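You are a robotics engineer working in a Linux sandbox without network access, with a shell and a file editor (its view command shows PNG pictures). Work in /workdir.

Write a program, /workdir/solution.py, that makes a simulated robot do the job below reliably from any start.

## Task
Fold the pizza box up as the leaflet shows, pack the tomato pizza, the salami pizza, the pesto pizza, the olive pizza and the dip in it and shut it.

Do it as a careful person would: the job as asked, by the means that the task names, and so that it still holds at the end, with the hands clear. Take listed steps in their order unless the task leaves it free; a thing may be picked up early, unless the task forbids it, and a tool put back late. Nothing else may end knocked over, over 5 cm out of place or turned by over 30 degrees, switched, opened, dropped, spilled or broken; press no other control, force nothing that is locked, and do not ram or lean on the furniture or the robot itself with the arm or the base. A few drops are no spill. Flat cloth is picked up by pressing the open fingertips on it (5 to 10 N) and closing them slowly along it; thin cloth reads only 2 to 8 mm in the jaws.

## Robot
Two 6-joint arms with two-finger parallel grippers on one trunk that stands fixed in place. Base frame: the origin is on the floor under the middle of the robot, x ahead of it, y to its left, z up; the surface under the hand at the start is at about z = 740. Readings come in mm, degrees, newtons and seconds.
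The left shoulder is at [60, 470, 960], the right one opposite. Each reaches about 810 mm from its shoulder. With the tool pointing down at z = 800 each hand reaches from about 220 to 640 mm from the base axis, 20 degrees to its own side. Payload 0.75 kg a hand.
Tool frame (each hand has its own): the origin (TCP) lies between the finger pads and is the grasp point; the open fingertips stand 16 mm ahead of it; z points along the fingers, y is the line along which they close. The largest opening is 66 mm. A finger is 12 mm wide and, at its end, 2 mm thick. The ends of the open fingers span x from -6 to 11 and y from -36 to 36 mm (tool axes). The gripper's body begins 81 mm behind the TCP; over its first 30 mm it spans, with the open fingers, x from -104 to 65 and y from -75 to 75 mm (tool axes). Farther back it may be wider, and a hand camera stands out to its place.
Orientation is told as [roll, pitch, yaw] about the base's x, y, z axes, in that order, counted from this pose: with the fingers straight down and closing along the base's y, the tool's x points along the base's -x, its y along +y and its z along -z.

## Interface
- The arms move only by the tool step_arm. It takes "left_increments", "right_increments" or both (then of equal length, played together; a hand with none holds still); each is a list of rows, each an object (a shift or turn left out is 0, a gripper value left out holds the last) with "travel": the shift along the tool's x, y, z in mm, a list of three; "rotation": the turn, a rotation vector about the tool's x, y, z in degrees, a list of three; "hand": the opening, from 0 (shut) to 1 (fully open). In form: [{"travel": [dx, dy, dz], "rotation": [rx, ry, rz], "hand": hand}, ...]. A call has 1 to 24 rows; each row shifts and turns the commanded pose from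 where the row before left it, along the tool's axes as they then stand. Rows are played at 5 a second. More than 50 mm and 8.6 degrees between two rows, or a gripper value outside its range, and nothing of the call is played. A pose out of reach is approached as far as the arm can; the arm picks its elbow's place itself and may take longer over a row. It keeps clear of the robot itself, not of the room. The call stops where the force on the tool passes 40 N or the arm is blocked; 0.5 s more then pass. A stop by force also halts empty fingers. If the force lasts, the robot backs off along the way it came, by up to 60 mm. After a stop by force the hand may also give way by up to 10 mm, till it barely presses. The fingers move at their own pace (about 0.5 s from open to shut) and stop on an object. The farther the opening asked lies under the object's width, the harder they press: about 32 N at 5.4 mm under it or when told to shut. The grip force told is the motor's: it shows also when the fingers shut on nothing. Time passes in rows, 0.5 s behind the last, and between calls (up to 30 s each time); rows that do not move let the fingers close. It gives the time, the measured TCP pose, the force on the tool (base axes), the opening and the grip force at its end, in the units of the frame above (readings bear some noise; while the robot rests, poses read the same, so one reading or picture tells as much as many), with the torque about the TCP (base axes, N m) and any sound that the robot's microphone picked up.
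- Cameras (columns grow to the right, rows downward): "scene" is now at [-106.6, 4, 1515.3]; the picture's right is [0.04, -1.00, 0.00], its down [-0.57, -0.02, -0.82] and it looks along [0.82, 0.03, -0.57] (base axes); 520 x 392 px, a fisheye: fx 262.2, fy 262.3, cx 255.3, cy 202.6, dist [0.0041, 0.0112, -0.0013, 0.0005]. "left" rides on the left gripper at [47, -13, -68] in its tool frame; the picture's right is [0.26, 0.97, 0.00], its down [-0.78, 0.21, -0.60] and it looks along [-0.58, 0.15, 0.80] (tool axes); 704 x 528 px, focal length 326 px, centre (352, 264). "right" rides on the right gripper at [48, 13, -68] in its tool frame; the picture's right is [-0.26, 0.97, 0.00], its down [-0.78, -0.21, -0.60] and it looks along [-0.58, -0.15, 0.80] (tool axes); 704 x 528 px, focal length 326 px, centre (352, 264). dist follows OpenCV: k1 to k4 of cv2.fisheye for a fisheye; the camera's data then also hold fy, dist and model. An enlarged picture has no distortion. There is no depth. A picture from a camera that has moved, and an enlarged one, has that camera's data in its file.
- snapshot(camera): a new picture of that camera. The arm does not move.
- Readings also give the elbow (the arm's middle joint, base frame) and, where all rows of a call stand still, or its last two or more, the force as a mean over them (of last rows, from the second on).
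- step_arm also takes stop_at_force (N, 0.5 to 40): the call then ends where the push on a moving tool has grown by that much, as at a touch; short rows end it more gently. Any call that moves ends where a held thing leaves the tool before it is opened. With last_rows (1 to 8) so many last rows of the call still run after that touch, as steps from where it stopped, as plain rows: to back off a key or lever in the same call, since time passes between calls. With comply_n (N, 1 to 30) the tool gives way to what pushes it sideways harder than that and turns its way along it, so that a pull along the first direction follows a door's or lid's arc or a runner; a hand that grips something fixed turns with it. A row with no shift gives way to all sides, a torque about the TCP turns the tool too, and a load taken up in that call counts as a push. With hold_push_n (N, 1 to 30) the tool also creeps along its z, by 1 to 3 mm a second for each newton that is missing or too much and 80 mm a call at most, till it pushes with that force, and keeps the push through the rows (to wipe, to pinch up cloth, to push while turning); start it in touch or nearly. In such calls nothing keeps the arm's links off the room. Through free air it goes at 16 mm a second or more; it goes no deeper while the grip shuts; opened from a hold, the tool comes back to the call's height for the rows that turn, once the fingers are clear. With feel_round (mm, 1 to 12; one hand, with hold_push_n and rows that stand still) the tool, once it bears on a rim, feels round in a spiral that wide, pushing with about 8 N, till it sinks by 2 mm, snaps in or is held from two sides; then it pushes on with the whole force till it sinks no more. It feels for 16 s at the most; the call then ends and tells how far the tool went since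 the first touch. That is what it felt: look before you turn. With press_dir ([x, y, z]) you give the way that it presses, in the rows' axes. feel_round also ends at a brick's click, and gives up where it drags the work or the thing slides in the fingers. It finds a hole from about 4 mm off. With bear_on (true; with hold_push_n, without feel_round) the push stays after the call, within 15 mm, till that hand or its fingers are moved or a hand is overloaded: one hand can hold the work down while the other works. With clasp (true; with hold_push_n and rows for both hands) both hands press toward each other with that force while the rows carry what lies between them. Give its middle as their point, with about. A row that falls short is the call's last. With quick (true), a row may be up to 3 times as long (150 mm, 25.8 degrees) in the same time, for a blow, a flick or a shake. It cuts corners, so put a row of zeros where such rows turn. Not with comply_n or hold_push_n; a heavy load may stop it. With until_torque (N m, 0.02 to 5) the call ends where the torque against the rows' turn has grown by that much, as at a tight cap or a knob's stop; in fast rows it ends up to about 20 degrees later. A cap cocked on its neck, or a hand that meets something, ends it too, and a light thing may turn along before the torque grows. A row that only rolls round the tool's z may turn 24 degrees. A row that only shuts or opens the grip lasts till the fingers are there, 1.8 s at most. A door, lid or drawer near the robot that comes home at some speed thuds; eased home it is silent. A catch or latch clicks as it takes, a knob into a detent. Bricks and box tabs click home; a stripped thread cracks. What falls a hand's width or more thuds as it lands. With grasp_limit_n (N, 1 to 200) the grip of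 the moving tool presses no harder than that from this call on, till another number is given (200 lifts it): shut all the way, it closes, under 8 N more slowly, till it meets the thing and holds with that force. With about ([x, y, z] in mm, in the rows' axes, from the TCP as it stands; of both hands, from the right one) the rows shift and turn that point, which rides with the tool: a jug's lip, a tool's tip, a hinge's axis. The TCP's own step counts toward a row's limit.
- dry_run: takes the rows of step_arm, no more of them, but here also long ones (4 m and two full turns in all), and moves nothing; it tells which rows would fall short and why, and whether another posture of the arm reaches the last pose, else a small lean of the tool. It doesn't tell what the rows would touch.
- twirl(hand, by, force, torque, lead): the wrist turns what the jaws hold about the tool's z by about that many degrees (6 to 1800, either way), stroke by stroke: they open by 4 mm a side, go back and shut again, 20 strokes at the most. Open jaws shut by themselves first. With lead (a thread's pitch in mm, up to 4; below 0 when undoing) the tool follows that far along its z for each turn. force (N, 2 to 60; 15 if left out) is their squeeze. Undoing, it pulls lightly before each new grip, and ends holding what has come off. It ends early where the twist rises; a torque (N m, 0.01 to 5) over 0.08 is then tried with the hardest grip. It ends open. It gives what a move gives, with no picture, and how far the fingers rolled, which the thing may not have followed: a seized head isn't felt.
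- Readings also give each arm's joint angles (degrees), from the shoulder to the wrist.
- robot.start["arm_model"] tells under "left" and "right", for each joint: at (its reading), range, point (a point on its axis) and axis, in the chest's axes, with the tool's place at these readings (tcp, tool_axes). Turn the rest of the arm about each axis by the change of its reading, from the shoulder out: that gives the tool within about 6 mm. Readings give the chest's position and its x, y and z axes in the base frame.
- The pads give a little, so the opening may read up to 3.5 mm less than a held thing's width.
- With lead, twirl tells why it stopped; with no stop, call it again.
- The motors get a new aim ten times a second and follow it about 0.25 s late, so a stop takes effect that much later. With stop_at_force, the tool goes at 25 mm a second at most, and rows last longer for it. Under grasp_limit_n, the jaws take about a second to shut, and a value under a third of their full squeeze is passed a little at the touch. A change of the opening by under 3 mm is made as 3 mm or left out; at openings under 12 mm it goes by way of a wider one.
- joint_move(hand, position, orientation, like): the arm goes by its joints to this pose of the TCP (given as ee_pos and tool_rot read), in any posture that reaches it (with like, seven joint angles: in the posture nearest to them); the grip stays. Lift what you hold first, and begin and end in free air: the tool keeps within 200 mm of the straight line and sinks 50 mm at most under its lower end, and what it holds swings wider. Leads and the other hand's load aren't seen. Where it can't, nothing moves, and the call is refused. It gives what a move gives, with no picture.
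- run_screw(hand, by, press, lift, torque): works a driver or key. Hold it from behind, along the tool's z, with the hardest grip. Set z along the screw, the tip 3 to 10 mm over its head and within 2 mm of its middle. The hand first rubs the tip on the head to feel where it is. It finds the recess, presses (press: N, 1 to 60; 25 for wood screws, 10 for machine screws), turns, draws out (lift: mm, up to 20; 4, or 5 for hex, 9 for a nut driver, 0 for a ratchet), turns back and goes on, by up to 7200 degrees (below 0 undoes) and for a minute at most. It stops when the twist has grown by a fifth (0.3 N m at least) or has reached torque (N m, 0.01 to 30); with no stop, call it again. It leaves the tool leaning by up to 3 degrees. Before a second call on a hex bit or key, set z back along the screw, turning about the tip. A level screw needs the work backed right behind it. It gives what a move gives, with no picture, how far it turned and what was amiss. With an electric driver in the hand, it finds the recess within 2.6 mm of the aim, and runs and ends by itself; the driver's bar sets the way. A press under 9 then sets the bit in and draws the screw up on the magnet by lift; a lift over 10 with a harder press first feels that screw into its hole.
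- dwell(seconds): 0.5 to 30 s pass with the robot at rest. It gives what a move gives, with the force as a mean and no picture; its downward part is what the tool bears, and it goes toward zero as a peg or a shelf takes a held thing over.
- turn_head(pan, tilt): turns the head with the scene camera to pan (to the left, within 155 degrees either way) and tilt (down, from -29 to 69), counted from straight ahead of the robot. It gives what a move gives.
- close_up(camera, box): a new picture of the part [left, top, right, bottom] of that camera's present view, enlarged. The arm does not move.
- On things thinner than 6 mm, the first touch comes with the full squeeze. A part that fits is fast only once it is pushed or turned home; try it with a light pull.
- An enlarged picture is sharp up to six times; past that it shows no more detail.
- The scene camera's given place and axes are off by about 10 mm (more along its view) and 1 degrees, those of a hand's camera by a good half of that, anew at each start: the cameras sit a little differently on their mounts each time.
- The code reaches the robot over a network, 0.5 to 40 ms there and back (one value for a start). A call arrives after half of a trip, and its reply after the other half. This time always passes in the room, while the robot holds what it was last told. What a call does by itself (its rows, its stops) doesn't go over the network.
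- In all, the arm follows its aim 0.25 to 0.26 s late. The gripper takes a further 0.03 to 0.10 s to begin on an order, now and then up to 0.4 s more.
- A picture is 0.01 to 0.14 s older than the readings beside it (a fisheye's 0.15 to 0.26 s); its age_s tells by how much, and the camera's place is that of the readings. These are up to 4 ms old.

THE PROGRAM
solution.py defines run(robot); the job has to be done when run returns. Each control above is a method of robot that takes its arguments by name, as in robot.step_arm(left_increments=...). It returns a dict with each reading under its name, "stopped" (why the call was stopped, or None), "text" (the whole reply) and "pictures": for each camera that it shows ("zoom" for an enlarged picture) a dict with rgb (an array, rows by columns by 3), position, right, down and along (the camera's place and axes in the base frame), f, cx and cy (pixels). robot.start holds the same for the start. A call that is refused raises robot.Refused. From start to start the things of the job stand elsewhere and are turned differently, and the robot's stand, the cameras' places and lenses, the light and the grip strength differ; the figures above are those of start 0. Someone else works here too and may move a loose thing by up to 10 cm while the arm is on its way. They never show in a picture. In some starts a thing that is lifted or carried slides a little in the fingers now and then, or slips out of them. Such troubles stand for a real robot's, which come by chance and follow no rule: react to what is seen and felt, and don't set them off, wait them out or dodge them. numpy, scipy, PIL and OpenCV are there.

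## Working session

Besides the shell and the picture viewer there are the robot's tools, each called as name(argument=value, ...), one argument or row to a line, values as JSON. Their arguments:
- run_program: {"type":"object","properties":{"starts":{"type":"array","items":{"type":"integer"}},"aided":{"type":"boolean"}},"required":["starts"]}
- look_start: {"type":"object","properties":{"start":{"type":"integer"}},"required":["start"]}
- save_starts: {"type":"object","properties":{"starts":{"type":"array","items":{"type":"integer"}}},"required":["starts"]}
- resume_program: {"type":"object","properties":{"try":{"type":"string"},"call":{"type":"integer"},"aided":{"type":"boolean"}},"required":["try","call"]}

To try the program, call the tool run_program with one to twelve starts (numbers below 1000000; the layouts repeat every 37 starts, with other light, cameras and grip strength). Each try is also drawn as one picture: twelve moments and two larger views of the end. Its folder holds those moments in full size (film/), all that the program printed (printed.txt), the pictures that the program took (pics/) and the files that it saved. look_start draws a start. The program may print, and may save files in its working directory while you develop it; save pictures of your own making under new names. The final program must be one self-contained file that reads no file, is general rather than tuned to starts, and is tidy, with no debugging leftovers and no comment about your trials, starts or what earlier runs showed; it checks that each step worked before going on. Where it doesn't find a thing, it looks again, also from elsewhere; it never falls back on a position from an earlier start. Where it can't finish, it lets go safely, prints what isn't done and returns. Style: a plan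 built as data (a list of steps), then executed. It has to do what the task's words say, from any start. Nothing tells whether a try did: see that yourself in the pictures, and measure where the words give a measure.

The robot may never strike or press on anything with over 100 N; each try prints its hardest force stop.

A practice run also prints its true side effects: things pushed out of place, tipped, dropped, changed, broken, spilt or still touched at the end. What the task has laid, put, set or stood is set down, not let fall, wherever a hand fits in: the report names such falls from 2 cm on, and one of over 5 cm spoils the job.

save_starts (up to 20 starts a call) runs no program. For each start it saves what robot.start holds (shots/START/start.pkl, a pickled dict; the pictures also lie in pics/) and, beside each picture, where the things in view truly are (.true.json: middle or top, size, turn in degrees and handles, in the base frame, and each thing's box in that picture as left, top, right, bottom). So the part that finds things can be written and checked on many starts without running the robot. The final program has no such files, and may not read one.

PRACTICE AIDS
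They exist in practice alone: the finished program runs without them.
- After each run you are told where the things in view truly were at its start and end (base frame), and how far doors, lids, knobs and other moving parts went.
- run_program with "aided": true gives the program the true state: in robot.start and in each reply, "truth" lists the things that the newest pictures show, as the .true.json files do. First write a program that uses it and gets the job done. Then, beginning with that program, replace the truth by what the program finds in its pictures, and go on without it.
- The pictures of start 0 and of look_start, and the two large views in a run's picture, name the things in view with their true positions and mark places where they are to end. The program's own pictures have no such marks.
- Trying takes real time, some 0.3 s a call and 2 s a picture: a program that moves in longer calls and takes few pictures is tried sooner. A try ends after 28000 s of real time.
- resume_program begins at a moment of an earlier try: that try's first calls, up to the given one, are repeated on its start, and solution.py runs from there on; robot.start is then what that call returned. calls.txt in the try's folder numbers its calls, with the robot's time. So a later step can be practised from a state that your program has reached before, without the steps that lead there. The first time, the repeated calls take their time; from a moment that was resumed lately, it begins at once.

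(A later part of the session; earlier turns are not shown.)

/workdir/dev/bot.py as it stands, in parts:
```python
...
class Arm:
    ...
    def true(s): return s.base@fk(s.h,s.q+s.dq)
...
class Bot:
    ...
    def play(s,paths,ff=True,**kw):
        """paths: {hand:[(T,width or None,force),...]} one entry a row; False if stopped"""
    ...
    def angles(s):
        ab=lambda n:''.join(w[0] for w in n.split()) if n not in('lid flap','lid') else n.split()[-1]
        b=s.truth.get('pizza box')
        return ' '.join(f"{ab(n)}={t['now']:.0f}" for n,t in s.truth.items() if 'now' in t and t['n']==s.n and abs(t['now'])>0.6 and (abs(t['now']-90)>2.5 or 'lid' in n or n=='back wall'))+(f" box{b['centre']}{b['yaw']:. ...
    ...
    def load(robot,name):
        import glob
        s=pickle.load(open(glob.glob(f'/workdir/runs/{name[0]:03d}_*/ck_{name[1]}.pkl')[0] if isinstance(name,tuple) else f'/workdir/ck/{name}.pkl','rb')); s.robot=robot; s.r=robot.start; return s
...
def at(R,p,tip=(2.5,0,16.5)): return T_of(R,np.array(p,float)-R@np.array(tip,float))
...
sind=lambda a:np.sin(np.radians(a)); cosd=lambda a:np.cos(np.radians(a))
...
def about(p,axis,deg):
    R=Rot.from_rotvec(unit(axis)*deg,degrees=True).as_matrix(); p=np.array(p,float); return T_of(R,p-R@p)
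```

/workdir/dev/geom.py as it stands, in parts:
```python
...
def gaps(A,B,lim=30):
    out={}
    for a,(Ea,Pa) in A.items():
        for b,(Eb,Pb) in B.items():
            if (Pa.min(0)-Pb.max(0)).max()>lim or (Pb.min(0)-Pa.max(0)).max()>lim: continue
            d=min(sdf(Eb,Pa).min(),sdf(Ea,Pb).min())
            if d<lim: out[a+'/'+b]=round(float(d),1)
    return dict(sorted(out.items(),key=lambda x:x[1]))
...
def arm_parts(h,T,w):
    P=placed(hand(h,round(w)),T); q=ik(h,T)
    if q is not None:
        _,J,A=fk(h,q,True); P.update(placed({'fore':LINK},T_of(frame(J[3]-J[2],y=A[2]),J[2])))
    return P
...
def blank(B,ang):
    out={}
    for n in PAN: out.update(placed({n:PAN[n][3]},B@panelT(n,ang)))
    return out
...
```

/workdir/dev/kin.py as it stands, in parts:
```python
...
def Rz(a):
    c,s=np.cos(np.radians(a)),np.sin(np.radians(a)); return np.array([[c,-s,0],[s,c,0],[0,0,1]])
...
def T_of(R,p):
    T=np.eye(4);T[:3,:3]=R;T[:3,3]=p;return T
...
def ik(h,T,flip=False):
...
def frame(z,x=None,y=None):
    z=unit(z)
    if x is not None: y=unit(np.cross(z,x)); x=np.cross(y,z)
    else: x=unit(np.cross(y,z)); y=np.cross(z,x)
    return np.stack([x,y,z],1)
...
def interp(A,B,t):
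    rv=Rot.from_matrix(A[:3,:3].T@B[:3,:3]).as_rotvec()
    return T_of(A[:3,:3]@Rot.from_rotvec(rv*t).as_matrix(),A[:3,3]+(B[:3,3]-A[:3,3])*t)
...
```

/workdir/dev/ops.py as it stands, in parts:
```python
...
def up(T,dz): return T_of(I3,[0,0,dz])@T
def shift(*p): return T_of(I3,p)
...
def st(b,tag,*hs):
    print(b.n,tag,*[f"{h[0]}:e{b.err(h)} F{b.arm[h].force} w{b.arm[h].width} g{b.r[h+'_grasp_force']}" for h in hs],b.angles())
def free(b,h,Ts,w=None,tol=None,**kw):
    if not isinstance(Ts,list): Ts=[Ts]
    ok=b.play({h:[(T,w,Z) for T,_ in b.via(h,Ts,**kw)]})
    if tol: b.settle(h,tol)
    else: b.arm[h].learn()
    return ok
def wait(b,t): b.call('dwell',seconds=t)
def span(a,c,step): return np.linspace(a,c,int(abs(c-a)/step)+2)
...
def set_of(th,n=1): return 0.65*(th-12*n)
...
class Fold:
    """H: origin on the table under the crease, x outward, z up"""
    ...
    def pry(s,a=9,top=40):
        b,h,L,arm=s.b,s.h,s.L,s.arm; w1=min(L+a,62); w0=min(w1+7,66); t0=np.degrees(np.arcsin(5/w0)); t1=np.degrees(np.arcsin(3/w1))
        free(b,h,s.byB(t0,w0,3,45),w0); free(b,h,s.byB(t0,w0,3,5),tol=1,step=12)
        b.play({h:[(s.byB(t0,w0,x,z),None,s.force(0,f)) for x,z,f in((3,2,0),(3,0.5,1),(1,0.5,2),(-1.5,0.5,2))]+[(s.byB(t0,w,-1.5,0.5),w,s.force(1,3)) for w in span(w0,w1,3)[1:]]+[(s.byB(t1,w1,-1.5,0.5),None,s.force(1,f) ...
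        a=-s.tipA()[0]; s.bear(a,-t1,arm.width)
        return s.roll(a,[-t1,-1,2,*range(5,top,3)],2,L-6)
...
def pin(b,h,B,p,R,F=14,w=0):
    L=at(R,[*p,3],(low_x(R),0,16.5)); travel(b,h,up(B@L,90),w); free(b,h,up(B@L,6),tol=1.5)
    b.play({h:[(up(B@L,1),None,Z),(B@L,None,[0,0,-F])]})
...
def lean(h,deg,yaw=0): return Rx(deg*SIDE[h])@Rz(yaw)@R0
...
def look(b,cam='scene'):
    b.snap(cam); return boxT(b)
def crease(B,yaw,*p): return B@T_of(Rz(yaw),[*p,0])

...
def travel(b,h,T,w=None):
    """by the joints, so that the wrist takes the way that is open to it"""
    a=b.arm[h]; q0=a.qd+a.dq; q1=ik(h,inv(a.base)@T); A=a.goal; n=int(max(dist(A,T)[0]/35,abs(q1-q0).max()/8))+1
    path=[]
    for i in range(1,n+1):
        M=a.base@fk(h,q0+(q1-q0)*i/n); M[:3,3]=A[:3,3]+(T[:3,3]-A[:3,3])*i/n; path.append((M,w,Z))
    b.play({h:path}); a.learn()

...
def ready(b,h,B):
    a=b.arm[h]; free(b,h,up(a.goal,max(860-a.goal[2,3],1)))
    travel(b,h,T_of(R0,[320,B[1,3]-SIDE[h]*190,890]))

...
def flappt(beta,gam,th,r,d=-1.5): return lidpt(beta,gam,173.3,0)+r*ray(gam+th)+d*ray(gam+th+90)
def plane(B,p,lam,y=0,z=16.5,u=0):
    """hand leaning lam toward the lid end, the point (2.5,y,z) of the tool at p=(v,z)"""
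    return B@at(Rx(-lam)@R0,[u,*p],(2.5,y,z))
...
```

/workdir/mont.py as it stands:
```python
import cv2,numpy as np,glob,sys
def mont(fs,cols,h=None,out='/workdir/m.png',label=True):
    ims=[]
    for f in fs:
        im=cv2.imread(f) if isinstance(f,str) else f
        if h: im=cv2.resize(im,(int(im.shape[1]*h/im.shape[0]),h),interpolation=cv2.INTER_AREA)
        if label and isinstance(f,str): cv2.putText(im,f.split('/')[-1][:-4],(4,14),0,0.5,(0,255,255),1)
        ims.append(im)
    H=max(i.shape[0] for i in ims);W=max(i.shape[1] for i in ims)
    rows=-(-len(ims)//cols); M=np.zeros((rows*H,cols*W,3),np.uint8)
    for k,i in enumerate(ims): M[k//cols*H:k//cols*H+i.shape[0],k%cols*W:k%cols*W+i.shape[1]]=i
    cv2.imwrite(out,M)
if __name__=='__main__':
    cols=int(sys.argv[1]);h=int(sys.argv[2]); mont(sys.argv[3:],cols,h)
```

```bash
cd /workdir; python3 mont.py 4 392 shots/{0,1,2,3,4,5,6,7,8,9,10,11}/pics/000_scene.png; cat shots/0/pics/000_scene.json; cat shots/0/pics/000_left.json; python3 -c "
import pickle
d=pickle.load(open('shots/0/start.pkl','rb'))
print(d.keys()); print(d['text'][:3000]); print({k:v for k,v in d['pictures']['scene'].items() if k!='rgb'}); print(d['arm_model'])"
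```

```text
{"position": [-106.6, 4.0, 1515.3], "right": [0.039, -0.9992, 0.0], "down": [-0.5722, -0.0223, -0.8198], "along": [0.8192, 0.032, -0.5727], "f": 262.2, "cx": 255.3, "cy": 202.6, "fy": 262.3, "dist": [0.0041, 0.0112, -0.0013, 0.0005], "model": "fisheye", "age_s": 0.172}{"position": [291.8, 91.4, 1118.8], "right": [-0.2561, 0.9666, 0.0097], "down": [0.7789, 0.2004, 0.5942], "along": [0.5725, 0.1599, -0.8042], "f": 325.9, "cx": 352.0, "cy": 264.0, "age_s": 0.119}dict_keys(['stopped', 'text', 'clock', 'left_ee_pos', 'left_tool_rot', 'left_force', 'left_wrist_torque', 'left_width', 'left_grasp_force', 'left_joint angles', 'left_elbow', 'right_ee_pos', 'right_tool_rot', 'right_force', 'right_wrist_torque', 'right_width', 'right_grasp_force', 'right_joint angles', 'right_elbow', 'chest position', 'chest axes', 'head pan, tilt', 'pictures', 'arm_model'])
clock: 0.0
left_ee_pos: [338.8, 104.3, 1050.0]
left_tool_rot: [0.6, 0.3, -0.1]
left_force: [-0.9, -1.2, -0.2]
left_wrist_torque: [0.02, 0.01, 0.03]
left_width: 66.0
left_grasp_force: 0.1
left_joint angles: [52.7, 21.1, 0.0, 62.8, 0.0, 96.7, 52.6]
left_elbow: [159.0, 339.8, 1218.1]
right_ee_pos: [315.6, -160.4, 1054.1]
right_tool_rot: [-0.5, 0.4, 0.1]
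right_force: [0.0, 0.7, -0.6]
right_wrist_torque: [0.0, 0.01, -0.01]
right_width: 66.0
right_grasp_force: 0.0
right_joint angles: [50.4, 8.6, 0.0, 80.2, 0.0, 91.9, 50.3]
right_elbow: [125.8, -390.0, 1248.0]
chest position: [0.0, -0.0, 960.0]
chest axes: [[1.0, -0.0004, 0.0], [0.0004, 1.0, 0.0], [0.0, 0.0, 1.0]]
head pan, tilt: [2.3, 34.9]
{'position': array([-106.6,    4. , 1515.3]), 'right': array([ 0.039 , -0.9992,  0.    ]), 'down': array([-0.5722, -0.0223, -0.8198]), 'along': array([ 0.8192,  0.032 , -0.5727]), 'f': 262.2, 'cx': 255.3, 'cy': 202.6, 'fy': 262.3, 'dist': array([ 0.0041,  0.0112, -0.0013,  0.0005]), 'model': 'fisheye', 'age_s': 0.172}
{'left': {'at': [52.69, 21.12, 0.0, 62.84, -0.04, 96.73, 52.6], 'range': [[-175.0, 175.0], [-104.0, 70.0], [0.0, 0.0], [2.0, 178.0], [-175.0, 175.0], [-105.0, 126.0], [-175.0, 175.0]], 'point': [[60.0, 470.0, -48.0], [60.0, 470.0, 0.0], [60.0, 470.0, 0.0], [159.2, 339.8, 258.4], [279.7, 181.6, 279.4], [340.0, 102.5, 290.0], [339.3, 103.6, 185.2]], 'axis': [[0.0, 0.0, -1.0], [0.7954, 0.6061, 0.0], [0.0, 0.0, 0.0], [0.7954, 0.6061, 0.0], [-0.6027, 0.791, -0.1052], [0.7953, 0.6062, 0.0007], [0.0067, -0.0099, 0.9999]], 'slides': [False, False, False, False, False, False, False], 'tcp': [338.8, 104.5, 90.2], 'tool_axes': [[-1.0, 0.0007, 0.0059], [0.0008, 1.0, 0.0099], [-0.0059, 0.0099, -0.9999]]}, 'right': {'at': [50.44, 8.65, 0.0, 80.16, 0.03, 91.87, 50.29], 'range': [[-175.0, 175.0], [-104.0, 70.0], [0.0, 0.0], [2.0, 178.0], [-175.0, 175.0], [-105.0, 126.0], [-175.0, 175.0]], 'point': [[60.0, -470.0, -48.1], [60.0, -470.0, 0.0], [60.0, -470.0, 0.0], [126.2, -389.8, 287.6], [253.6, -235.7, 291.8], [317.2, -158.6, 293.8], [316.4, -159.5, 189.1]], 'axis': [[0.0, 0.0, 1.0], [-0.771, 0.6368, 0.0], [0.0, 0.0, 0.0], [-0.771, 0.6368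, 0.0], [0.6367, 0.7708, 0.0207], [-0.771, 0.6368, 0.0004], [-0.0079, -0.0089, -0.9999]], 'slides': [False, False, False, False, False, False, False], 'tcp': [315.7, -160.3, 94.1], 'tool_axes': [[-1.0, -0.0019, 0.0071], [-0.0019, 1.0, -0.0089], [-0.0071, -0.0089, -0.9999]]}}
```

View /workdir/m.png

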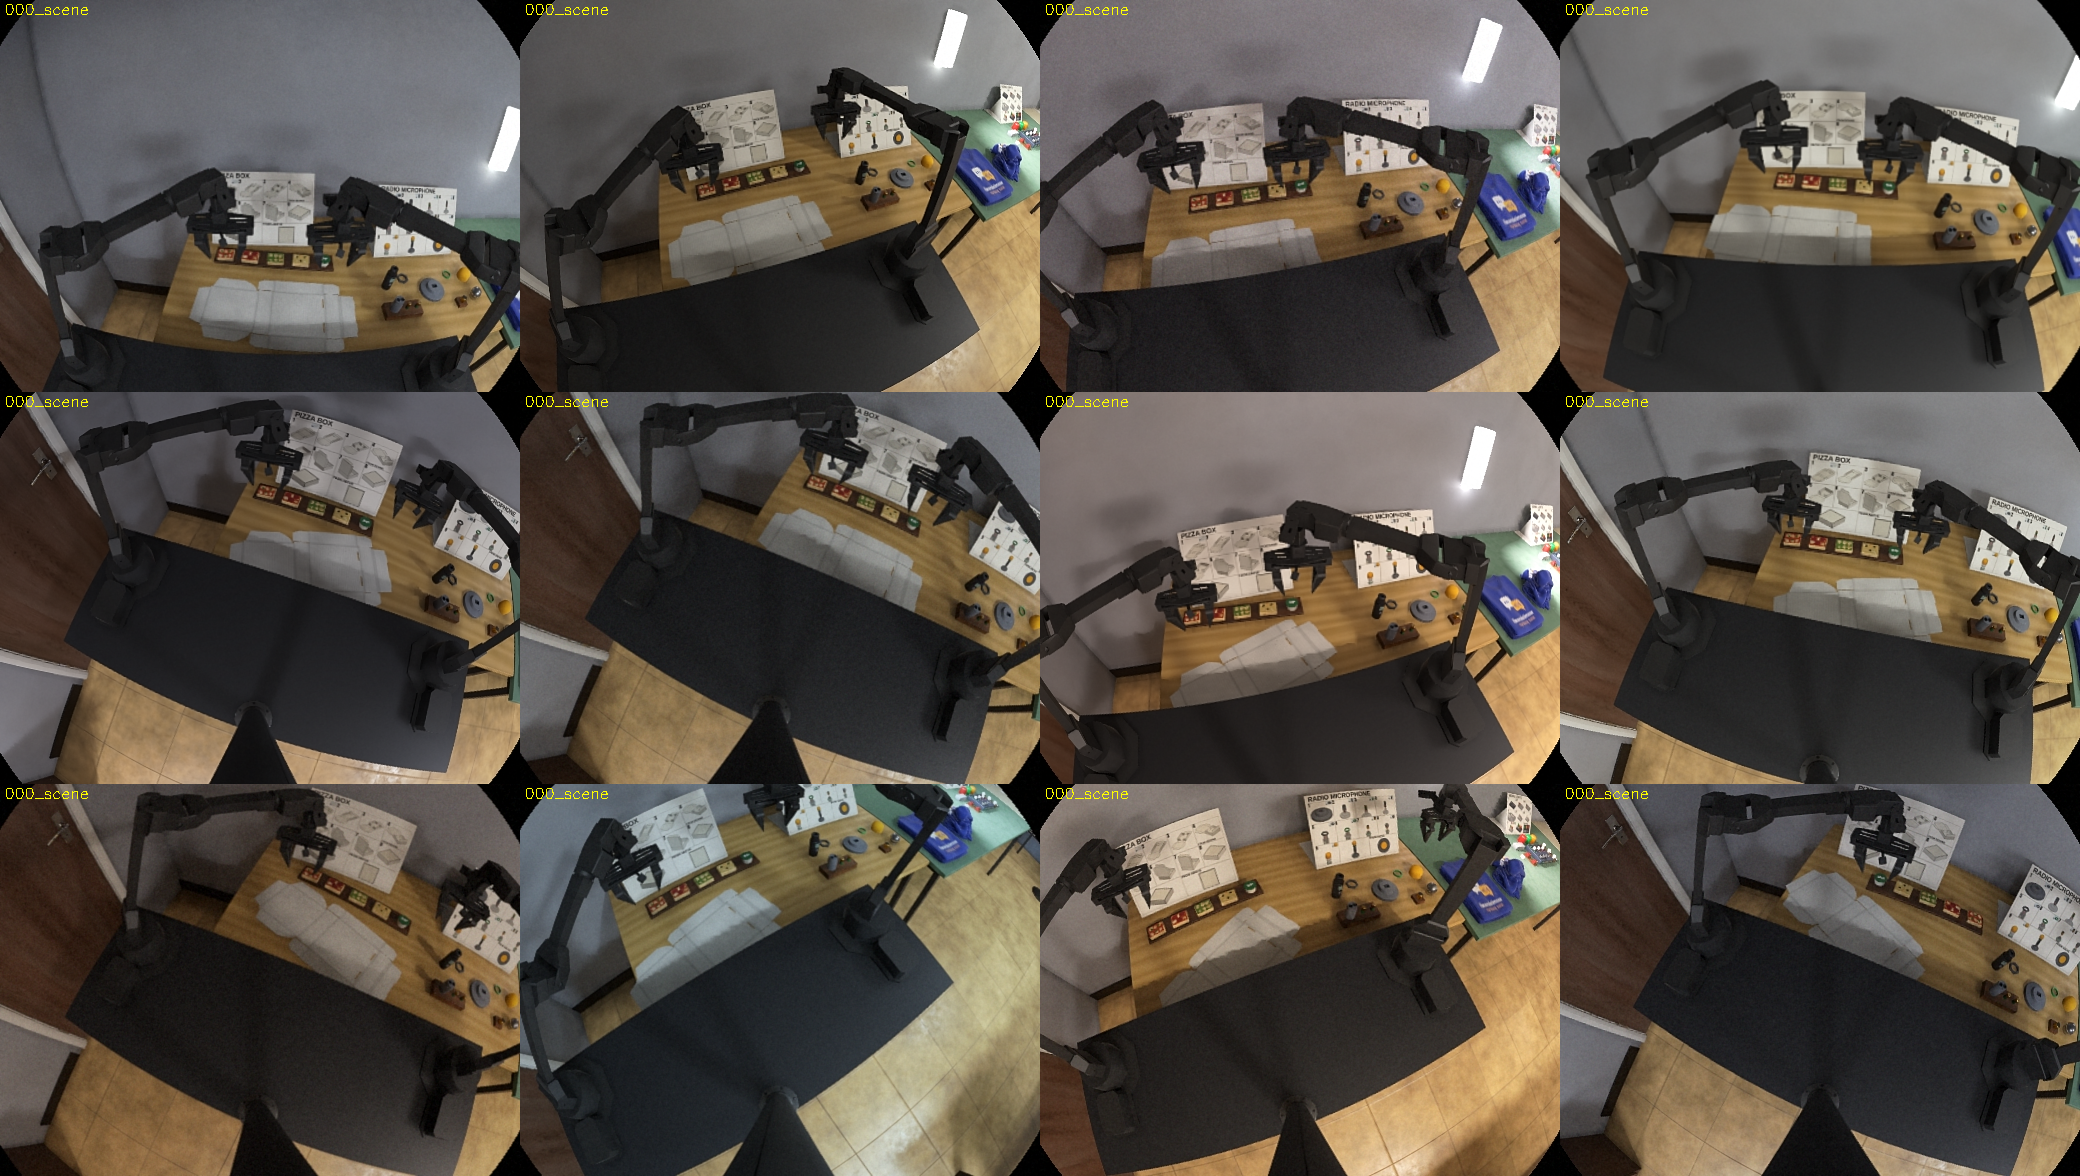

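```bash
cd /workdir; ls runs/00[1-6]*/pics | head -60; python3 - <<'E'
import json
for s in range(20):
    T={}
    for c in ('scene','left','right'):
        for t in json.load(open(f'shots/{s}/pics/000_{c}.true.json'))['things']: T[t['name']]=t
    print(s,T['pizza box']['centre'][2],T['pizza box']['size'],T['tomato pizza']['size'],T['tomato pizza']['foot_top_z'],T.get('dip',{}).get('size'),[n for n in T if not n.startswith('pizza box') and not n.endswith('pizza')])
E
cat runs/064_start0/calls.txt | tail -3; ls -la --time-style=full-iso runs/05[0-9]_start0 -d
```

```text
runs/002_start0/pics:
000_left.json
000_left.png
000_right.json
000_right.png
000_scene.json
000_scene.png
002_zoom.json
002_zoom.png
003_zoom.json
003_zoom.png
004_zoom.json
004_zoom.png

runs/003_start0/pics:
000_left.json
000_left.png
000_right.json
000_right.png
000_scene.json
000_scene.png
003_scene.json
003_scene.png
004_zoom.json
004_zoom.png
005_zoom.json
005_zoom.png
006_zoom.json
006_zoom.png

runs/004_start0/pics:
000_left.json
000_left.png
000_right.json
000_right.png
000_scene.json
000_scene.png
003_right.json
003_right.png
004_zoom.json
004_zoom.png
005_zoom.json
005_zoom.png
007_zoom.json
007_zoom.png
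008_zoom.json
008_zoom.png
009_zoom.json
009_zoom.png
010_zoom.json
010_zoom.png
012_right.json
012_right.png
014_right.json
014_right.png

runs/005_start0/pics:
000_left.json
000_left.png
000_right.json
0 741.0 [173.0, 183.0, 3.0] [64.0, 52.0, 19.0] [750.0, 769.0] [46.0, 46.0, 27.0] ['dip']
1 741.0 [173.0, 183.0, 3.0] [64.0, 52.0, 19.0] [750.0, 769.0] [46.0, 46.0, 27.0] ['dip', 'microphone handle', 'battery barrel']
2 741.0 [173.0, 183.0, 3.0] [64.0, 52.0, 19.0] [750.0, 769.0] [46.0, 46.0, 27.0] ['dip']
3 741.0 [173.0, 183.0, 3.0] [64.0, 52.0, 19.0] [750.0, 769.0] [46.0, 46.0, 27.0] ['dip', 'battery barrel']
4 741.0 [173.0, 183.0, 3.0] [64.0, 52.0, 19.0] [750.0, 769.0] [46.0, 46.0, 27.0] ['dip']
5 741.0 [173.0, 183.0, 3.0] [64.0, 52.0, 19.0] [750.0, 769.0] [46.0, 46.0, 27.0] ['dip']
6 741.0 [173.0, 183.0, 3.0] [64.0, 52.0, 19.0] [750.0, 769.0] [46.0, 46.0, 27.0] ['dip']
7 741.0 [173.0, 183.0, 3.0] [64.0, 52.0, 19.0] [750.0, 769.0] [46.0, 46.0, 27.0] ['dip']
8 741.0 [173.0, 183.0, 3.0] [64.0, 52.0, 19.0] [750.0, 769.0] [46.0, 46.0, 27.0] ['dip', 'microphone handle', 'battery barrel']
9 741.0 [173.0, 183.0, 3.0] [64.0, 52.0, 19.0] [750.0, 769.0] [46.0, 46.0, 27.0] ['dip']
10 741.0 [173.0, 183.0, 3.0] [64.0, 52.0, 19.0] [750.0, 769.0] [46.0, 46.0, 27.0] ['dip', 'microphone capsule', 'capsule holder', 'microphone dock', 'channel ring']
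11 741.0 [173.0, 183.0, 3.0] [64.0, 52.0, 19.0] [750.0, 769.0] [46.0, 46.0, 27.0] ['dip', 'microphone capsule', 'capsule holder', 'microphone dock', 'channel ring']
12 741.0 [173.0, 183.0, 3.0] [64.0, 52.0, 19.0] [750.0, 769.0] [46.0, 46.0, 27.0] ['dip', 'microphone handle', 'battery barrel']
13 741.0 [173.0, 183.0, 3.0] [64.0, 52.0, 19.0] [750.0, 769.0] [46.0, 46.0, 27.0] ['dip']
14 741.0 [173.0, 183.0, 3.0] [64.0, 52.0, 19.0] [750.0, 769.0] [46.0, 46.0, 27.0] ['dip', 'microphone capsule', 'microphone dock', 'capsule holder', 'slim battery', 'channel ring', 'cell holder']
15 741.0 [173.0, 183.0, 3.0] [64.0, 52.0, 19.0] [750.0, 769.0] [46.0, 46.0, 27.0] ['dip']
16 741.0 [173.0, 183.0, 3.0] [64.0, 52.0, 19.0] [750.0, 769.0] [46.0, 46.0, 27.0] ['dip']
17 741.0 [173.0, 183.0, 3.0] [64.0, 52.0, 19.0] [750.0, 769.0] [46.0, 46.0, 27.0] ['dip', 'microphone handle']
18 741.0 [173.0, 183.0, 3.0] [64.0, 52.0, 19.0] [750.0, 769.0] [46.0, 46.0, 27.0] ['dip', 'battery barrel', 'microphone handle']
19 741.0 [173.0, 183.0, 3.0] [64.0, 52.0, 19.0] [750.0, 769.0] [46.0, 46.0, 27.0] ['dip']
702 1092.7 s step_arm
703 1113.2 s dwell
704 1113.2 s snapshot
drwxr-xr-x 4 agent agent 4096 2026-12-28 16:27:47.941418927 +0000 runs/050_start0
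drwxr-xr-x 4 agent agent 4096 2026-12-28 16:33:49.781434189 +0000 runs/051_start0
drwxr-xr-x 4 agent agent 4096 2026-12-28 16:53:24.849483751 +0000 runs/052_start0
drwxr-xr-x 4 agent agent 4096 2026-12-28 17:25:46.481565646 +0000 runs/053_start0
drwxr-xr-x 4 agent agent 4096 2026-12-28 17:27:32.697570126 +0000 runs/054_start0
drwxr-xr-x 4 agent agent 4096 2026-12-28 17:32:20.109582249 +0000 runs/055_start0
drwxr-xr-x 4 agent agent 4096 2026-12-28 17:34:20.625587332 +0000 runs/056_start0
drwxr-xr-x 4 agent agent 4096 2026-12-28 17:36:18.853592319 +0000 runs/057_start0
drwxr-xr-x 4 agent agent 4096 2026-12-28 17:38:26.281597693 +0000 runs/058_start0
drwxr-xr-x 4 agent agent 4096 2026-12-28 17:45:28.409615498 +0000 runs/059_start0
```

```bash
cd /workdir; python3 mont.py 3 560 runs/002_start0/pics/00{2,3,4}_zoom.png runs/003_start0/pics/00{4,5,6}_zoom.png
```

```text
(no output)
```

View /workdir/m.png

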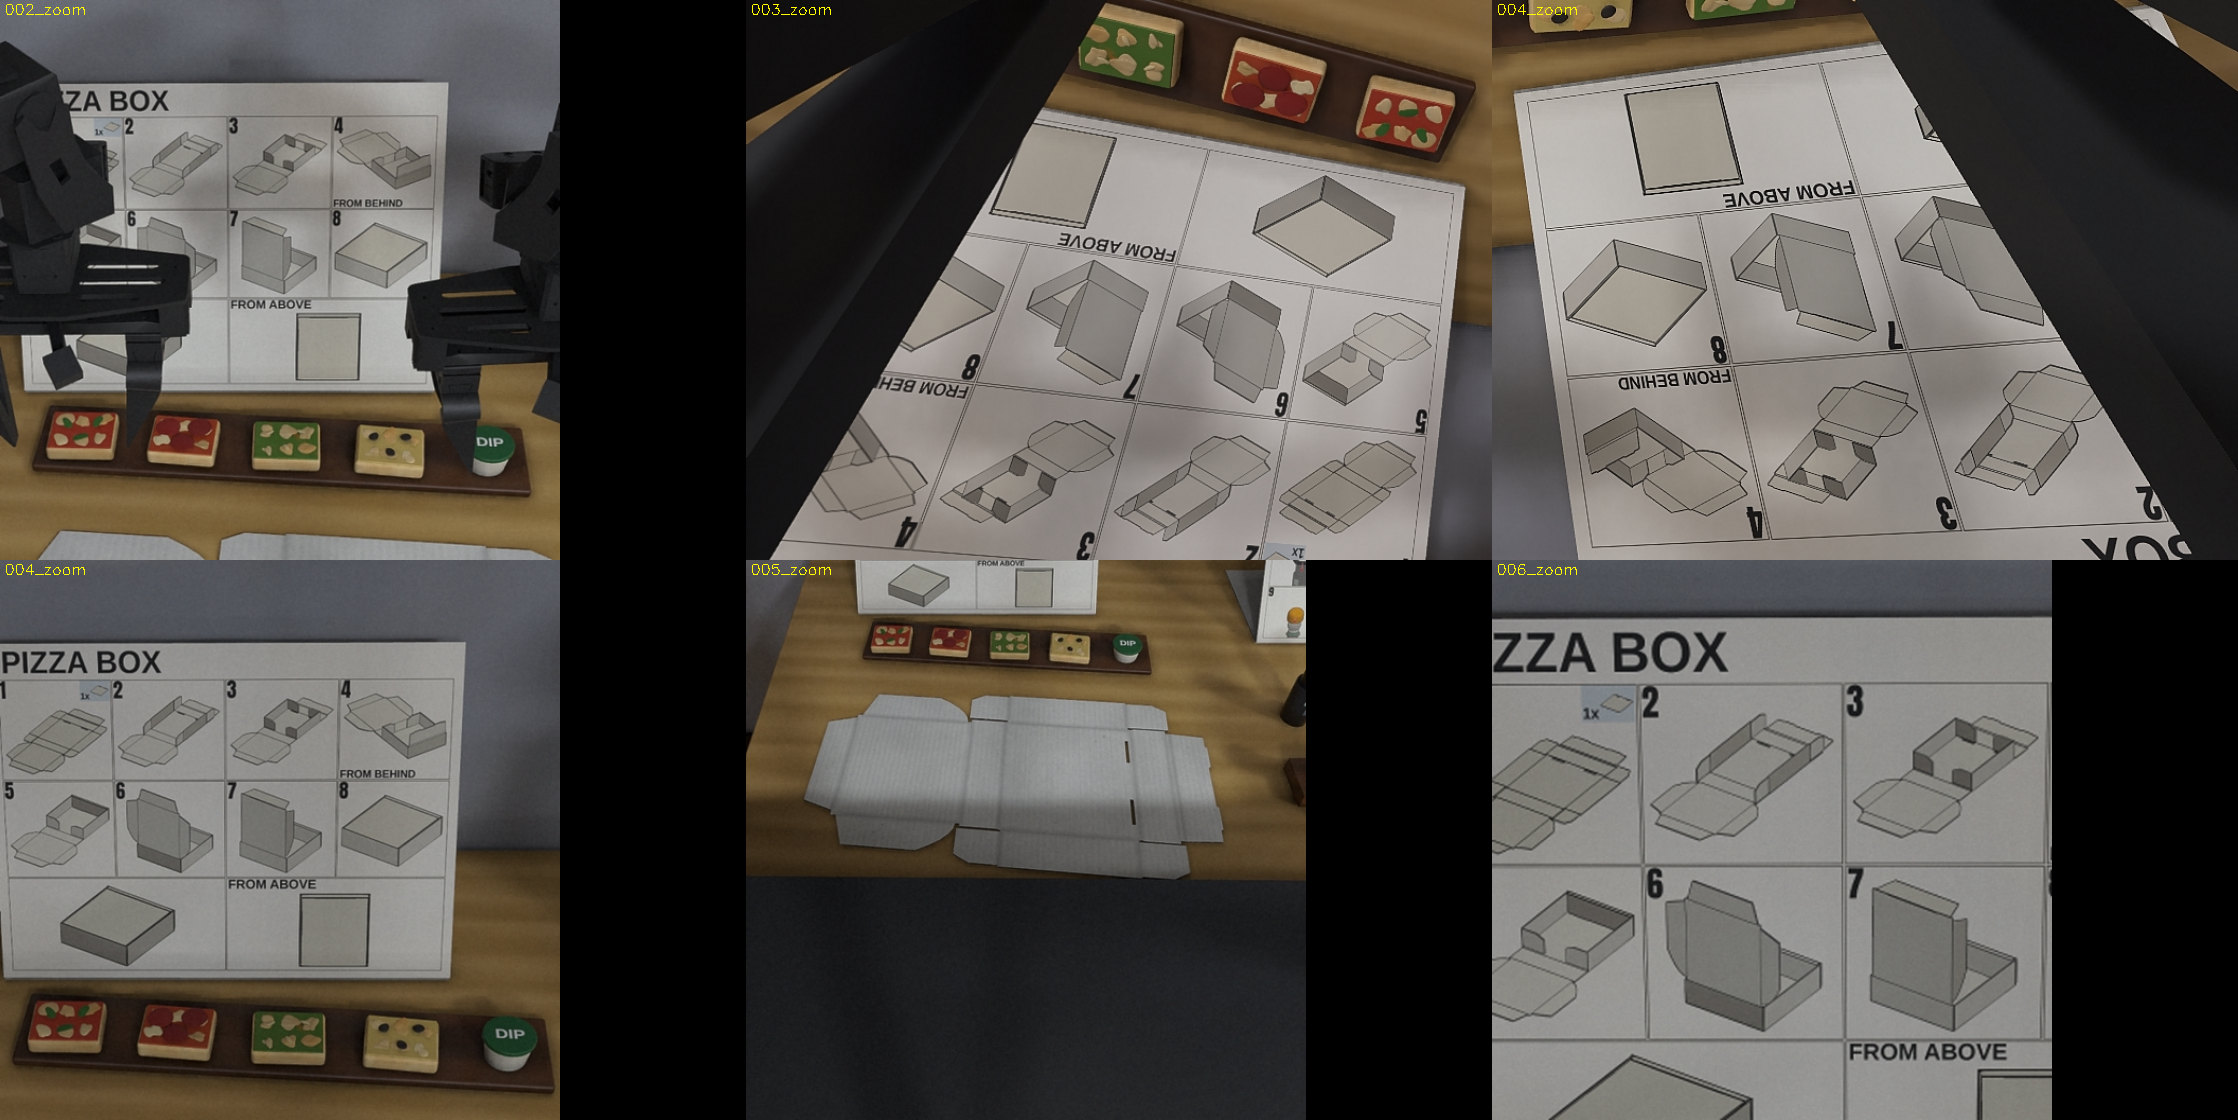

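```bash
cd /workdir; cat >> dev/ops.py <<'E'

def lid_frame(B,bw,lid): return B@about([0,91.5,1.5],[1,0,0],bw)@about([0,141.5,1.5],[1,0,0],lid)
def wing_grip(Lf,su,th,f,al=25,r=24,v=284):
    return Lf@about([su*82.1,0,1.5],[0,-su,0],th)@at(frame([-su*sind(al),-cosd(al),0],y=[0,0,f]),[su*(82.1+r),v,1.5])
def wing_pinch(Lf,su,th,f,al=28,rho=29,v=276):
    hf=(180-th)/2; bis=np.array([-su*cosd(hf),0,sind(hf)]); m=np.array([su*sind(hf),0,cosd(hf)])
    R=frame(sind(al)*bis-[0,cosd(al),0],y=f*m)
    return Lf@at(R,[su*82.1,v,1.5]+bis*(rho*cosd(hf)-1.5*sind(hf)),(2.5+5*np.sign(R[:,0]@bis),0,16.5)),2*rho*sind(hf)+3*cosd(hf)
E
cat > t2.py <<'E'
import sys;sys.path.insert(0,'dev')
from ops import *
import geom
for B,bw,lid in ((T_of(Rz(0),[345,-60,740]),35,3),(T_of(Rz(0),[345,-60,740]),42,15)):
  Lf=lid_frame(B,bw,lid); print('----',bw,lid)
  for su,n in ((1,'rlw'),(-1,'llw')):
    for f in (1,-1):
        print('su',su,'f',f)
        for th in (0,60,120):
            T=wing_grip(Lf,su,th,f); ang=dict(bw=bw,lid=lid,flap=24,rs=90,ls=90,fw=90,wt=90,iw=90,rfe=90,lfe=90,rbe=90,lbe=90); ang[n]=th
            g={k:v for k,v in geom.gaps(geom.arm_parts('left',T,3),{**geom.TABLE,**geom.blank(B,ang)},10).items() if not(k.startswith('tip') and k.endswith(n))}
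            print('  grip',th,ik('left',T),list(g.items())[:3])
        for th in (68,110,160):
            T,w=wing_pinch(Lf,su,th,f); ang[n]=th
            g={k:v for k,v in geom.gaps(geom.arm_parts('left',T,w),{**geom.TABLE,**geom.blank(B,ang)},10).items()}
            print('  pinch',th,round(w),ik('left',T),list(g.items())[:4])
E
python3 t2.py
```

```text
---- 35 3
su 1 f 1
  grip 0 [ 15.1  42.1  80.8  53.6  83.3 162.8] []
  grip 60 [ 24.2  28.9  88.3  35.4  66.9 123.1] []
  grip 120 [ 31.5  13.  114.4  36.9  30.7  68.6] [('fin+/flap', -8.4), ('tip+/flap', -1.0), ('fin-/flap', 8.0)]
  pinch 68 50 [  13.    40.9  100.8   79.4   80.9 -168.1] [('tip+/rlw', 0.1), ('tip-/lid', 0.1), ('tip-/flap', 5.4), ('fin-/flap', 8.9)]
  pinch 110 36 [  14.6   40.4   95.8   69.9   82.4 -179.6] [('tip+/rlw', 0.1), ('tip-/lid', 0.1), ('tip-/flap', 5.2), ('fin-/flap', 7.8)]
  pinch 160 13 [ 16.9  38.8  92.2  59.   81.8 165.4] [('fin+/flap', -1.8), ('tip+/rlw', -0.0), ('tip-/lid', -0.0), ('tip-/flap', 3.5)]
su 1 f -1
  grip 0 [ 15.2  43.1  79.2  53.6  83.6 -16.6] []
  grip 60 [ 24.5  29.4  87.   35.3  67.3 -56.2] []
  grip 120 [  32.2   12.8  114.3   36.2   30.6 -110.1] [('fin-/flap', -4.7), ('tip-/flap', 1.7), ('fin+/flap', 8.5)]
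  pinch 68 50 [ 12.9  41.8 100.   79.3  81.   11.7] [('tip+/lid', 0.1), ('tip-/rlw', 0.1), ('tip+/flap', 6.7), ('fin+/flap', 9.8)]
  pinch 110 36 [14.6 41.3 94.7 69.8 82.5  0.5] [('tip+/lid', 0.1), ('tip-/rlw', 0.1), ('tip+/flap', 6.2), ('fin+/lid', 8.7)]
  pinch 160 13 [ 16.9  39.7  90.8  58.9  82.  -14.3] [('fin-/flap', -0.1), ('tip+/lid', -0.0), ('tip-/rlw', -0.0), ('tip+/flap', 3.5)]
su -1 f 1
  grip 0 [ 57.1  -0.7 161.2 176.8  36.5  73. ] [('rail/deck', 5.9)]
  grip 60 [ 53.4  -6.8 140.3  25.3  16.5 -83.3] []
  grip 120 [ 36.6   6.9 122.9  42.2  50.5 -56.7] [('fin+/flap', -5.1), ('tip+/flap', 1.7), ('fin-/flap', 8.5)]
  pinch 68 50 [ 32.5  24.7 155.5 138.2  76.4  26.8] [('dummy/deck', -23.2), ('tip+/llw', 0.1), ('tip-/lid', 0.1), ('tip-/flap', 6.7)]
  pinch 110 36 [ 40.5  17.3 157.3 153.6  65.8  45.7] [('dummy/deck', -25.5), ('tip+/llw', 0.1), ('tip-/lid', 0.1), ('tip-/flap', 6.2)]
  pinch 160 13 [ 47.4   8.8 156.1 166.9  46.6  66. ] [('fin+/flap', -0.1), ('tip+/llw', -0.0), ('tip-/lid', -0.0), ('tip-/flap', 3.5)]
su -1 f -1
  grip 0 [  55.4   -1.   160.9  174.3   36.  -105.9] [('rail/deck', 8.6)]
  grip 60 [ 52.4  -6.8 140.8  27.5  16.4  93.6] []
  grip 120 [ 36.2   6.5 124.   42.5  50.3 122.5] [('fin-/flap', -8.4), ('tip-/flap', -1.0), ('fin+/flap', 8.0)]
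  pinch 68 50 [  32.2   23.3  155.3  137.6   75.3 -152.1] [('tip+/lid', 0.1), ('tip-/llw', 0.1), ('tip+/flap', 5.4), ('fin+/flap', 8.8)]
  pinch 110 36 [  39.7   16.3  156.9  152.4   64.5 -133.5] [('tip+/lid', 0.1), ('tip-/llw', 0.1), ('tip+/flap', 5.2), ('fin+/flap', 7.8)]
  pinch 160 13 [  46.2    8.4  155.7  165.2   45.8 -113.2] [('fin-/flap', -2.0), ('tip+/lid', -0.0), ('tip-/llw', -0.0), ('tip+/flap', 3.5)]
---- 42 15
su 1 f 1
  grip 0 [  24.2   40.5   66.8   38.6   87.  -170.4] []
  grip 60 [ 35.2  35.6  65.1  16.   83.5 149.2] []
  grip 120 [ 43.9  18.6  93.3  -0.9  51.7 107.9] [('fin+/flap', -8.4), ('tip+/flap', -1.0), ('fin-/flap', 8.0)]
  pinch 68 50 [  21.3   31.2   95.4   65.    69.2 -142. ] [('tip+/rlw', 0.1), ('tip-/lid', 0.1), ('tip-/flap', 5.4), ('fin-/flap', 8.9)]
  pinch 110 36 [  23.2   33.4   87.9   55.7   75.9 -152.3] [('tip+/rlw', 0.1), ('tip-/lid', 0.1), ('tip-/flap', 5.2), ('fin-/flap', 7.8)]
  pinch 160 13 [  25.8   34.9   81.1   44.7   81.6 -166.7] [('fin+/flap', -1.8), ('tip+/rlw', -0.0), ('tip-/lid', -0.0), ('tip-/flap', 3.5)]
su 1 f -1
  grip 0 [24.2 41.6 65.1 38.6 87.5  9.9] []
  grip 60 [ 35.4  36.6  63.2  16.   84.2 -30.3] []
  grip 120 [ 44.5  18.8  92.9  -1.1  51.9 -71.4] [('fin-/flap', -4.7), ('tip-/flap', 1.7), ('fin+/flap', 8.5)]
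  pinch 68 50 [21.  31.8 95.1 65.  69.3 37.6] [('tip+/lid', 0.1), ('tip-/rlw', 0.1), ('tip+/flap', 6.7), ('fin+/flap', 9.8)]
  pinch 110 36 [22.9 34.2 87.1 55.6 76.  27.5] [('tip+/lid', 0.1), ('tip-/rlw', 0.1), ('tip+/flap', 6.2), ('fin+/flap', 9.0)]
  pinch 160 13 [25.7 35.9 79.9 44.6 81.9 13.4] [('fin-/flap', -0.1), ('tip+/lid', -0.0), ('tip-/rlw', -0.0), ('tip+/flap', 3.5)]
su -1 f 1
  grip 0 [ 68.6  -8.2 141.9 -59.6  14.3 -49.4] []
  grip 60 [ 64.6   2.3 116.3  -8.8  46.6 -46.7] []
  grip 120 [ 49.2  13.3 101.2  17.9  66.4 -21.7] [('fin+/flap', -5.1), ('tip+/flap', 1.7), ('fin-/flap', 8.5)]
  pinch 68 50 [ 46.9   0.8 147.8 136.6  31.6  45.9] [('tip+/llw', 0.1), ('tip-/lid', 0.1), ('tip-/flap', 6.7), ('fin-/flap', 9.1)]
  pinch 110 36 [ 54.3  -1.6 145.7 161.4  18.4  47.1] [('tip+/llw', 0.1), ('tip-/lid', 0.1), ('tip-/flap', 6.2), ('fin-/flap', 8.0)]
  pinch 160 13 [  59.9   -2.2  140.6 -118.4    8.1   -6. ] [('fin+/flap', -0.1), ('tip+/llw', -0.0), ('tip-/lid', -0.0), ('tip-/flap', 3.5)]
su -1 f -1
  grip 0 [ 67.5  -8.4 141.6 -57.2  13.9 127.2] []
  grip 60 [ 63.9   1.8 117.   -8.6  46.3 132.6] []
  grip 120 [ 49.   12.5 102.4  18.   66.  157.9] [('fin-/flap', -8.4), ('tip-/flap', -1.0), ('fin+/flap', 8.0)]
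  pinch 68 50 [  46.7    0.3  147.   135.    30.8 -132.3] [('tip+/lid', 0.1), ('tip-/llw', 0.1), ('tip+/flap', 5.4), ('fin+/flap', 8.8)]
  pinch 110 36 [  53.7   -1.8  144.9  158.8   17.6 -130.7] [('tip+/lid', 0.1), ('tip-/llw', 0.1), ('tip+/flap', 5.2), ('fin+/flap', 7.8)]
  pinch 160 13 [  59.    -2.3  140.1 -117.     7.3  171.9] [('fin-/flap', -2.0), ('tip+/lid', -0.0), ('tip-/llw', -0.0), ('tip+/flap', 3.5)]
```

```bash
cd /workdir; cat > t2.py <<'E'
import sys;sys.path.insert(0,'dev')
from ops import *
import geom
def ev(Ts):
    q=[ik('left',T) for T in Ts]
    if any(x is None for x in q): return 'unreach          '
    q=np.array(q); 
    return f"q4 {q[:,2].min():3.0f}-{q[:,2].max():3.0f} q6 {q[:,4].min():3.0f}-{q[:,4].max():3.0f}"
for bw,lid in ((35,3),(40,10),(45,20)):
  for x,y,yaw in ((345,-20,0),(345,-70,0),(345,-120,0),(355,-60,8),(345,-70,-10)):
    B=T_of(Rz(yaw),[x,y,740]); Lf=lid_frame(B,bw,lid); out=[]
    for su in (1,-1):
        out.append(ev([wing_grip(Lf,su,th,-1)@shift(0,0,z) for th in range(0,121,15) for z in (0,-40)]))
        out.append(ev([wing_pinch(Lf,su,th,-1)[0]@shift(0,0,z) for th in range(65,161,15) for z in (0,-40)]))
    print(bw,lid,x,y,yaw,' | '.join(out))
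E
python3 t2.py
```

```text
35 3 345 -20 0 q4  77-120 q6  32- 91 | q4  90-102 q6  84- 90 | q4 126-172 q6   8- 60 | q4 158-168 q6  48- 78
35 3 345 -70 0 q4  73-115 q6  30- 88 | q4  87-100 q6  80- 86 | q4 121-165 q6   2- 57 | q4 154-163 q6  44- 77
35 3 345 -120 0 q4  67-108 q6  30- 86 | q4  83- 97 q6  76- 83 | q4 114-156 q6   6- 54 | q4 146-156 q6  41- 73
35 3 355 -60 8 q4  91-123 q6  24- 80 | q4 103-115 q6  74- 79 | q4 128-164 q6  10- 49 | q4 157-167 q6  45- 84
35 3 345 -70 -10 q4  33-101 q6  41-106 | q4  58- 76 q6  89-100 | q4 109-158 q6  18- 67 | q4 142-151 q6  47- 73
40 10 345 -20 0 q4  68-108 q6  41- 92 | q4  86-101 q6  75- 88 | q4 114-158 q6   6- 66 | q4 153-162 q6  13- 52
40 10 345 -70 0 q4  60-100 q6  43- 91 | q4  81- 98 q6  72- 85 | q4 106-151 q6   9- 66 | q4 146-156 q6  12- 46
40 10 345 -120 0 q4  49- 91 q6  46- 93 | q4  75- 94 q6  68- 84 | q4  98-142 q6  12- 66 | q4 137-149 q6  13- 42
40 10 355 -60 8 q4  78-107 q6  40- 82 | q4  96-112 q6  65- 77 | q4 112-149 q6  21- 60 | q4 147-161 q6  20- 45
40 10 345 -70 -10 unreach           | q4  52- 75 q6  83-100 | q4  97-149 q6   8- 73 | q4 141-147 q6  23- 55
45 20 345 -20 0 q4  44- 90 q6  61-105 | q4  73- 95 q6  69- 91 | q4  94-139 q6  25- 81 | q4 139-149 q6   1- 22
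45 20 345 -70 0 unreach           | q4  65- 89 q6  66- 91 | q4  83-130 q6  27- 84 | q4 130-142 q6   2- 21
45 20 345 -120 0 unreach           | q4  54- 82 q6  64- 92 | q4  70-121 q6  30- 88 | q4 120-134 q6   1- 24
45 20 355 -60 8 q4  48- 84 q6  64- 99 | q4  81-102 q6  58- 82 | q4  87-127 q6  35- 80 | q4 129-144 q6   3- 30
45 20 345 -70 -10 unreach           | q4  30- 68 q6  79-109 | q4  77-132 q6  19- 88 | q4 128-136 q6   8- 33
```

```bash
cd /workdir; cat >> dev/ops.py <<'E'
def now(b,k): return b.truth[k]['now']
def lift_lid(b,B,th,top=90,w=40):
    h='left'
    def T(be,k=1,d=-1.5,r=26): return plane(B,flappt(be,be+10*k,th+10*k,r,d),np.interp(be,[0,20,90],[50,50,12]),w/2)
    travel(b,h,up(T(0,0,-6,60),40),w); free(b,h,up(T(0,0,-6,52),-8),tol=1.5); free(b,h,T(0,0,-6),step=8)
    for part in np.array_split(span(0,top,4),3):
        b.play({h:[(T(x,min(x/12,1)),None,Z) for x in part]}); st(b,'lift',h)
    wait(b,4)
    b.play({h:[(T(x,(x-30)/(top-30)),None,Z) for x in span(top,30,5)]}); st(b,'lid',h)
    free(b,h,T(30,0)@shift(0,15,-45)); st(b,'lid',h)
def wing1(b,su,top=118):
    h='left'; Lf=lid_frame(look(b),now(b,'back wall'),now(b,'lid')); T=lambda a:wing_grip(Lf,su,a,-1)
    travel(b,h,T(0)@shift(0,0,-50),24); free(b,h,T(0),tol=1.5); st(b,'at',h)
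    b.play({h:[(T(0),0)]},grasp_limit_n=28); st(b,'grip',h)
    for part in np.array_split(span(0,top,7)[1:],3): b.play({h:[(T(a),None) for a in part]}); st(b,'turn',h)
    wait(b,4)
    b.play({h:[(T(a),None) for a in span(top,set_of(top),7)[1:]]+[(T(set_of(top)),18)]*3},grasp_limit_n=200)
    free(b,h,T(set_of(top))@shift(0,0,-50)); st(b,'wing',h)
def wing2(b,su,top=156):
    h='left'; Lf=lid_frame(look(b),now(b,'back wall'),now(b,'lid')); th=now(b,('right' if su>0 else 'left')+' lid wing'); T=lambda a:wing_pinch(Lf,su,a,-1)
    T0,w0=T(th); travel(b,h,T0@shift(0,0,-50),w0+12); free(b,h,T0,tol=1.5); st(b,'at',h)
    b.play({h:[(T0,w0+5),(T0,w0)]})
    for part in np.array_split(span(th,top,6)[1:],4): b.play({h:[T(a) for a in part]}); st(b,'pinch',h)
    wait(b,6)
    b.play({h:[T(a) for a in span(top,set_of(top),7)[1:]]+[(T(set_of(top))[0],T(set_of(top))[1]+12)]*2})
    free(b,h,T(set_of(top))[0]@shift(0,0,-50)); st(b,'wing',h)
E
cat > solution.py <<'E'
import sys
sys.path.insert(0,'/workdir/dev')
from ops import *
def go(robot):
    b=Bot.load(robot,(56,416)); B=look(b); print(b.angles(),[k for k in b.truth])
    ready(b,'left',B); ready(b,'right',B)
    Fold(b,'left',crease(look(b),90,0,314.8),41.5,1,key='lid flap').pry()
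    B=look(b); print(b.angles())
    pin(b,'right',B,(0,-10),lean('right',22),20)
    lift_lid(b,B,now(b,'lid flap'))
    for su in (1,-1):
        wing1(b,su); wing2(b,su)
    look(b); print(b.angles())
def run(robot):
    try: go(robot)
    except Stop: pass
E
```

```text
(no output)
```

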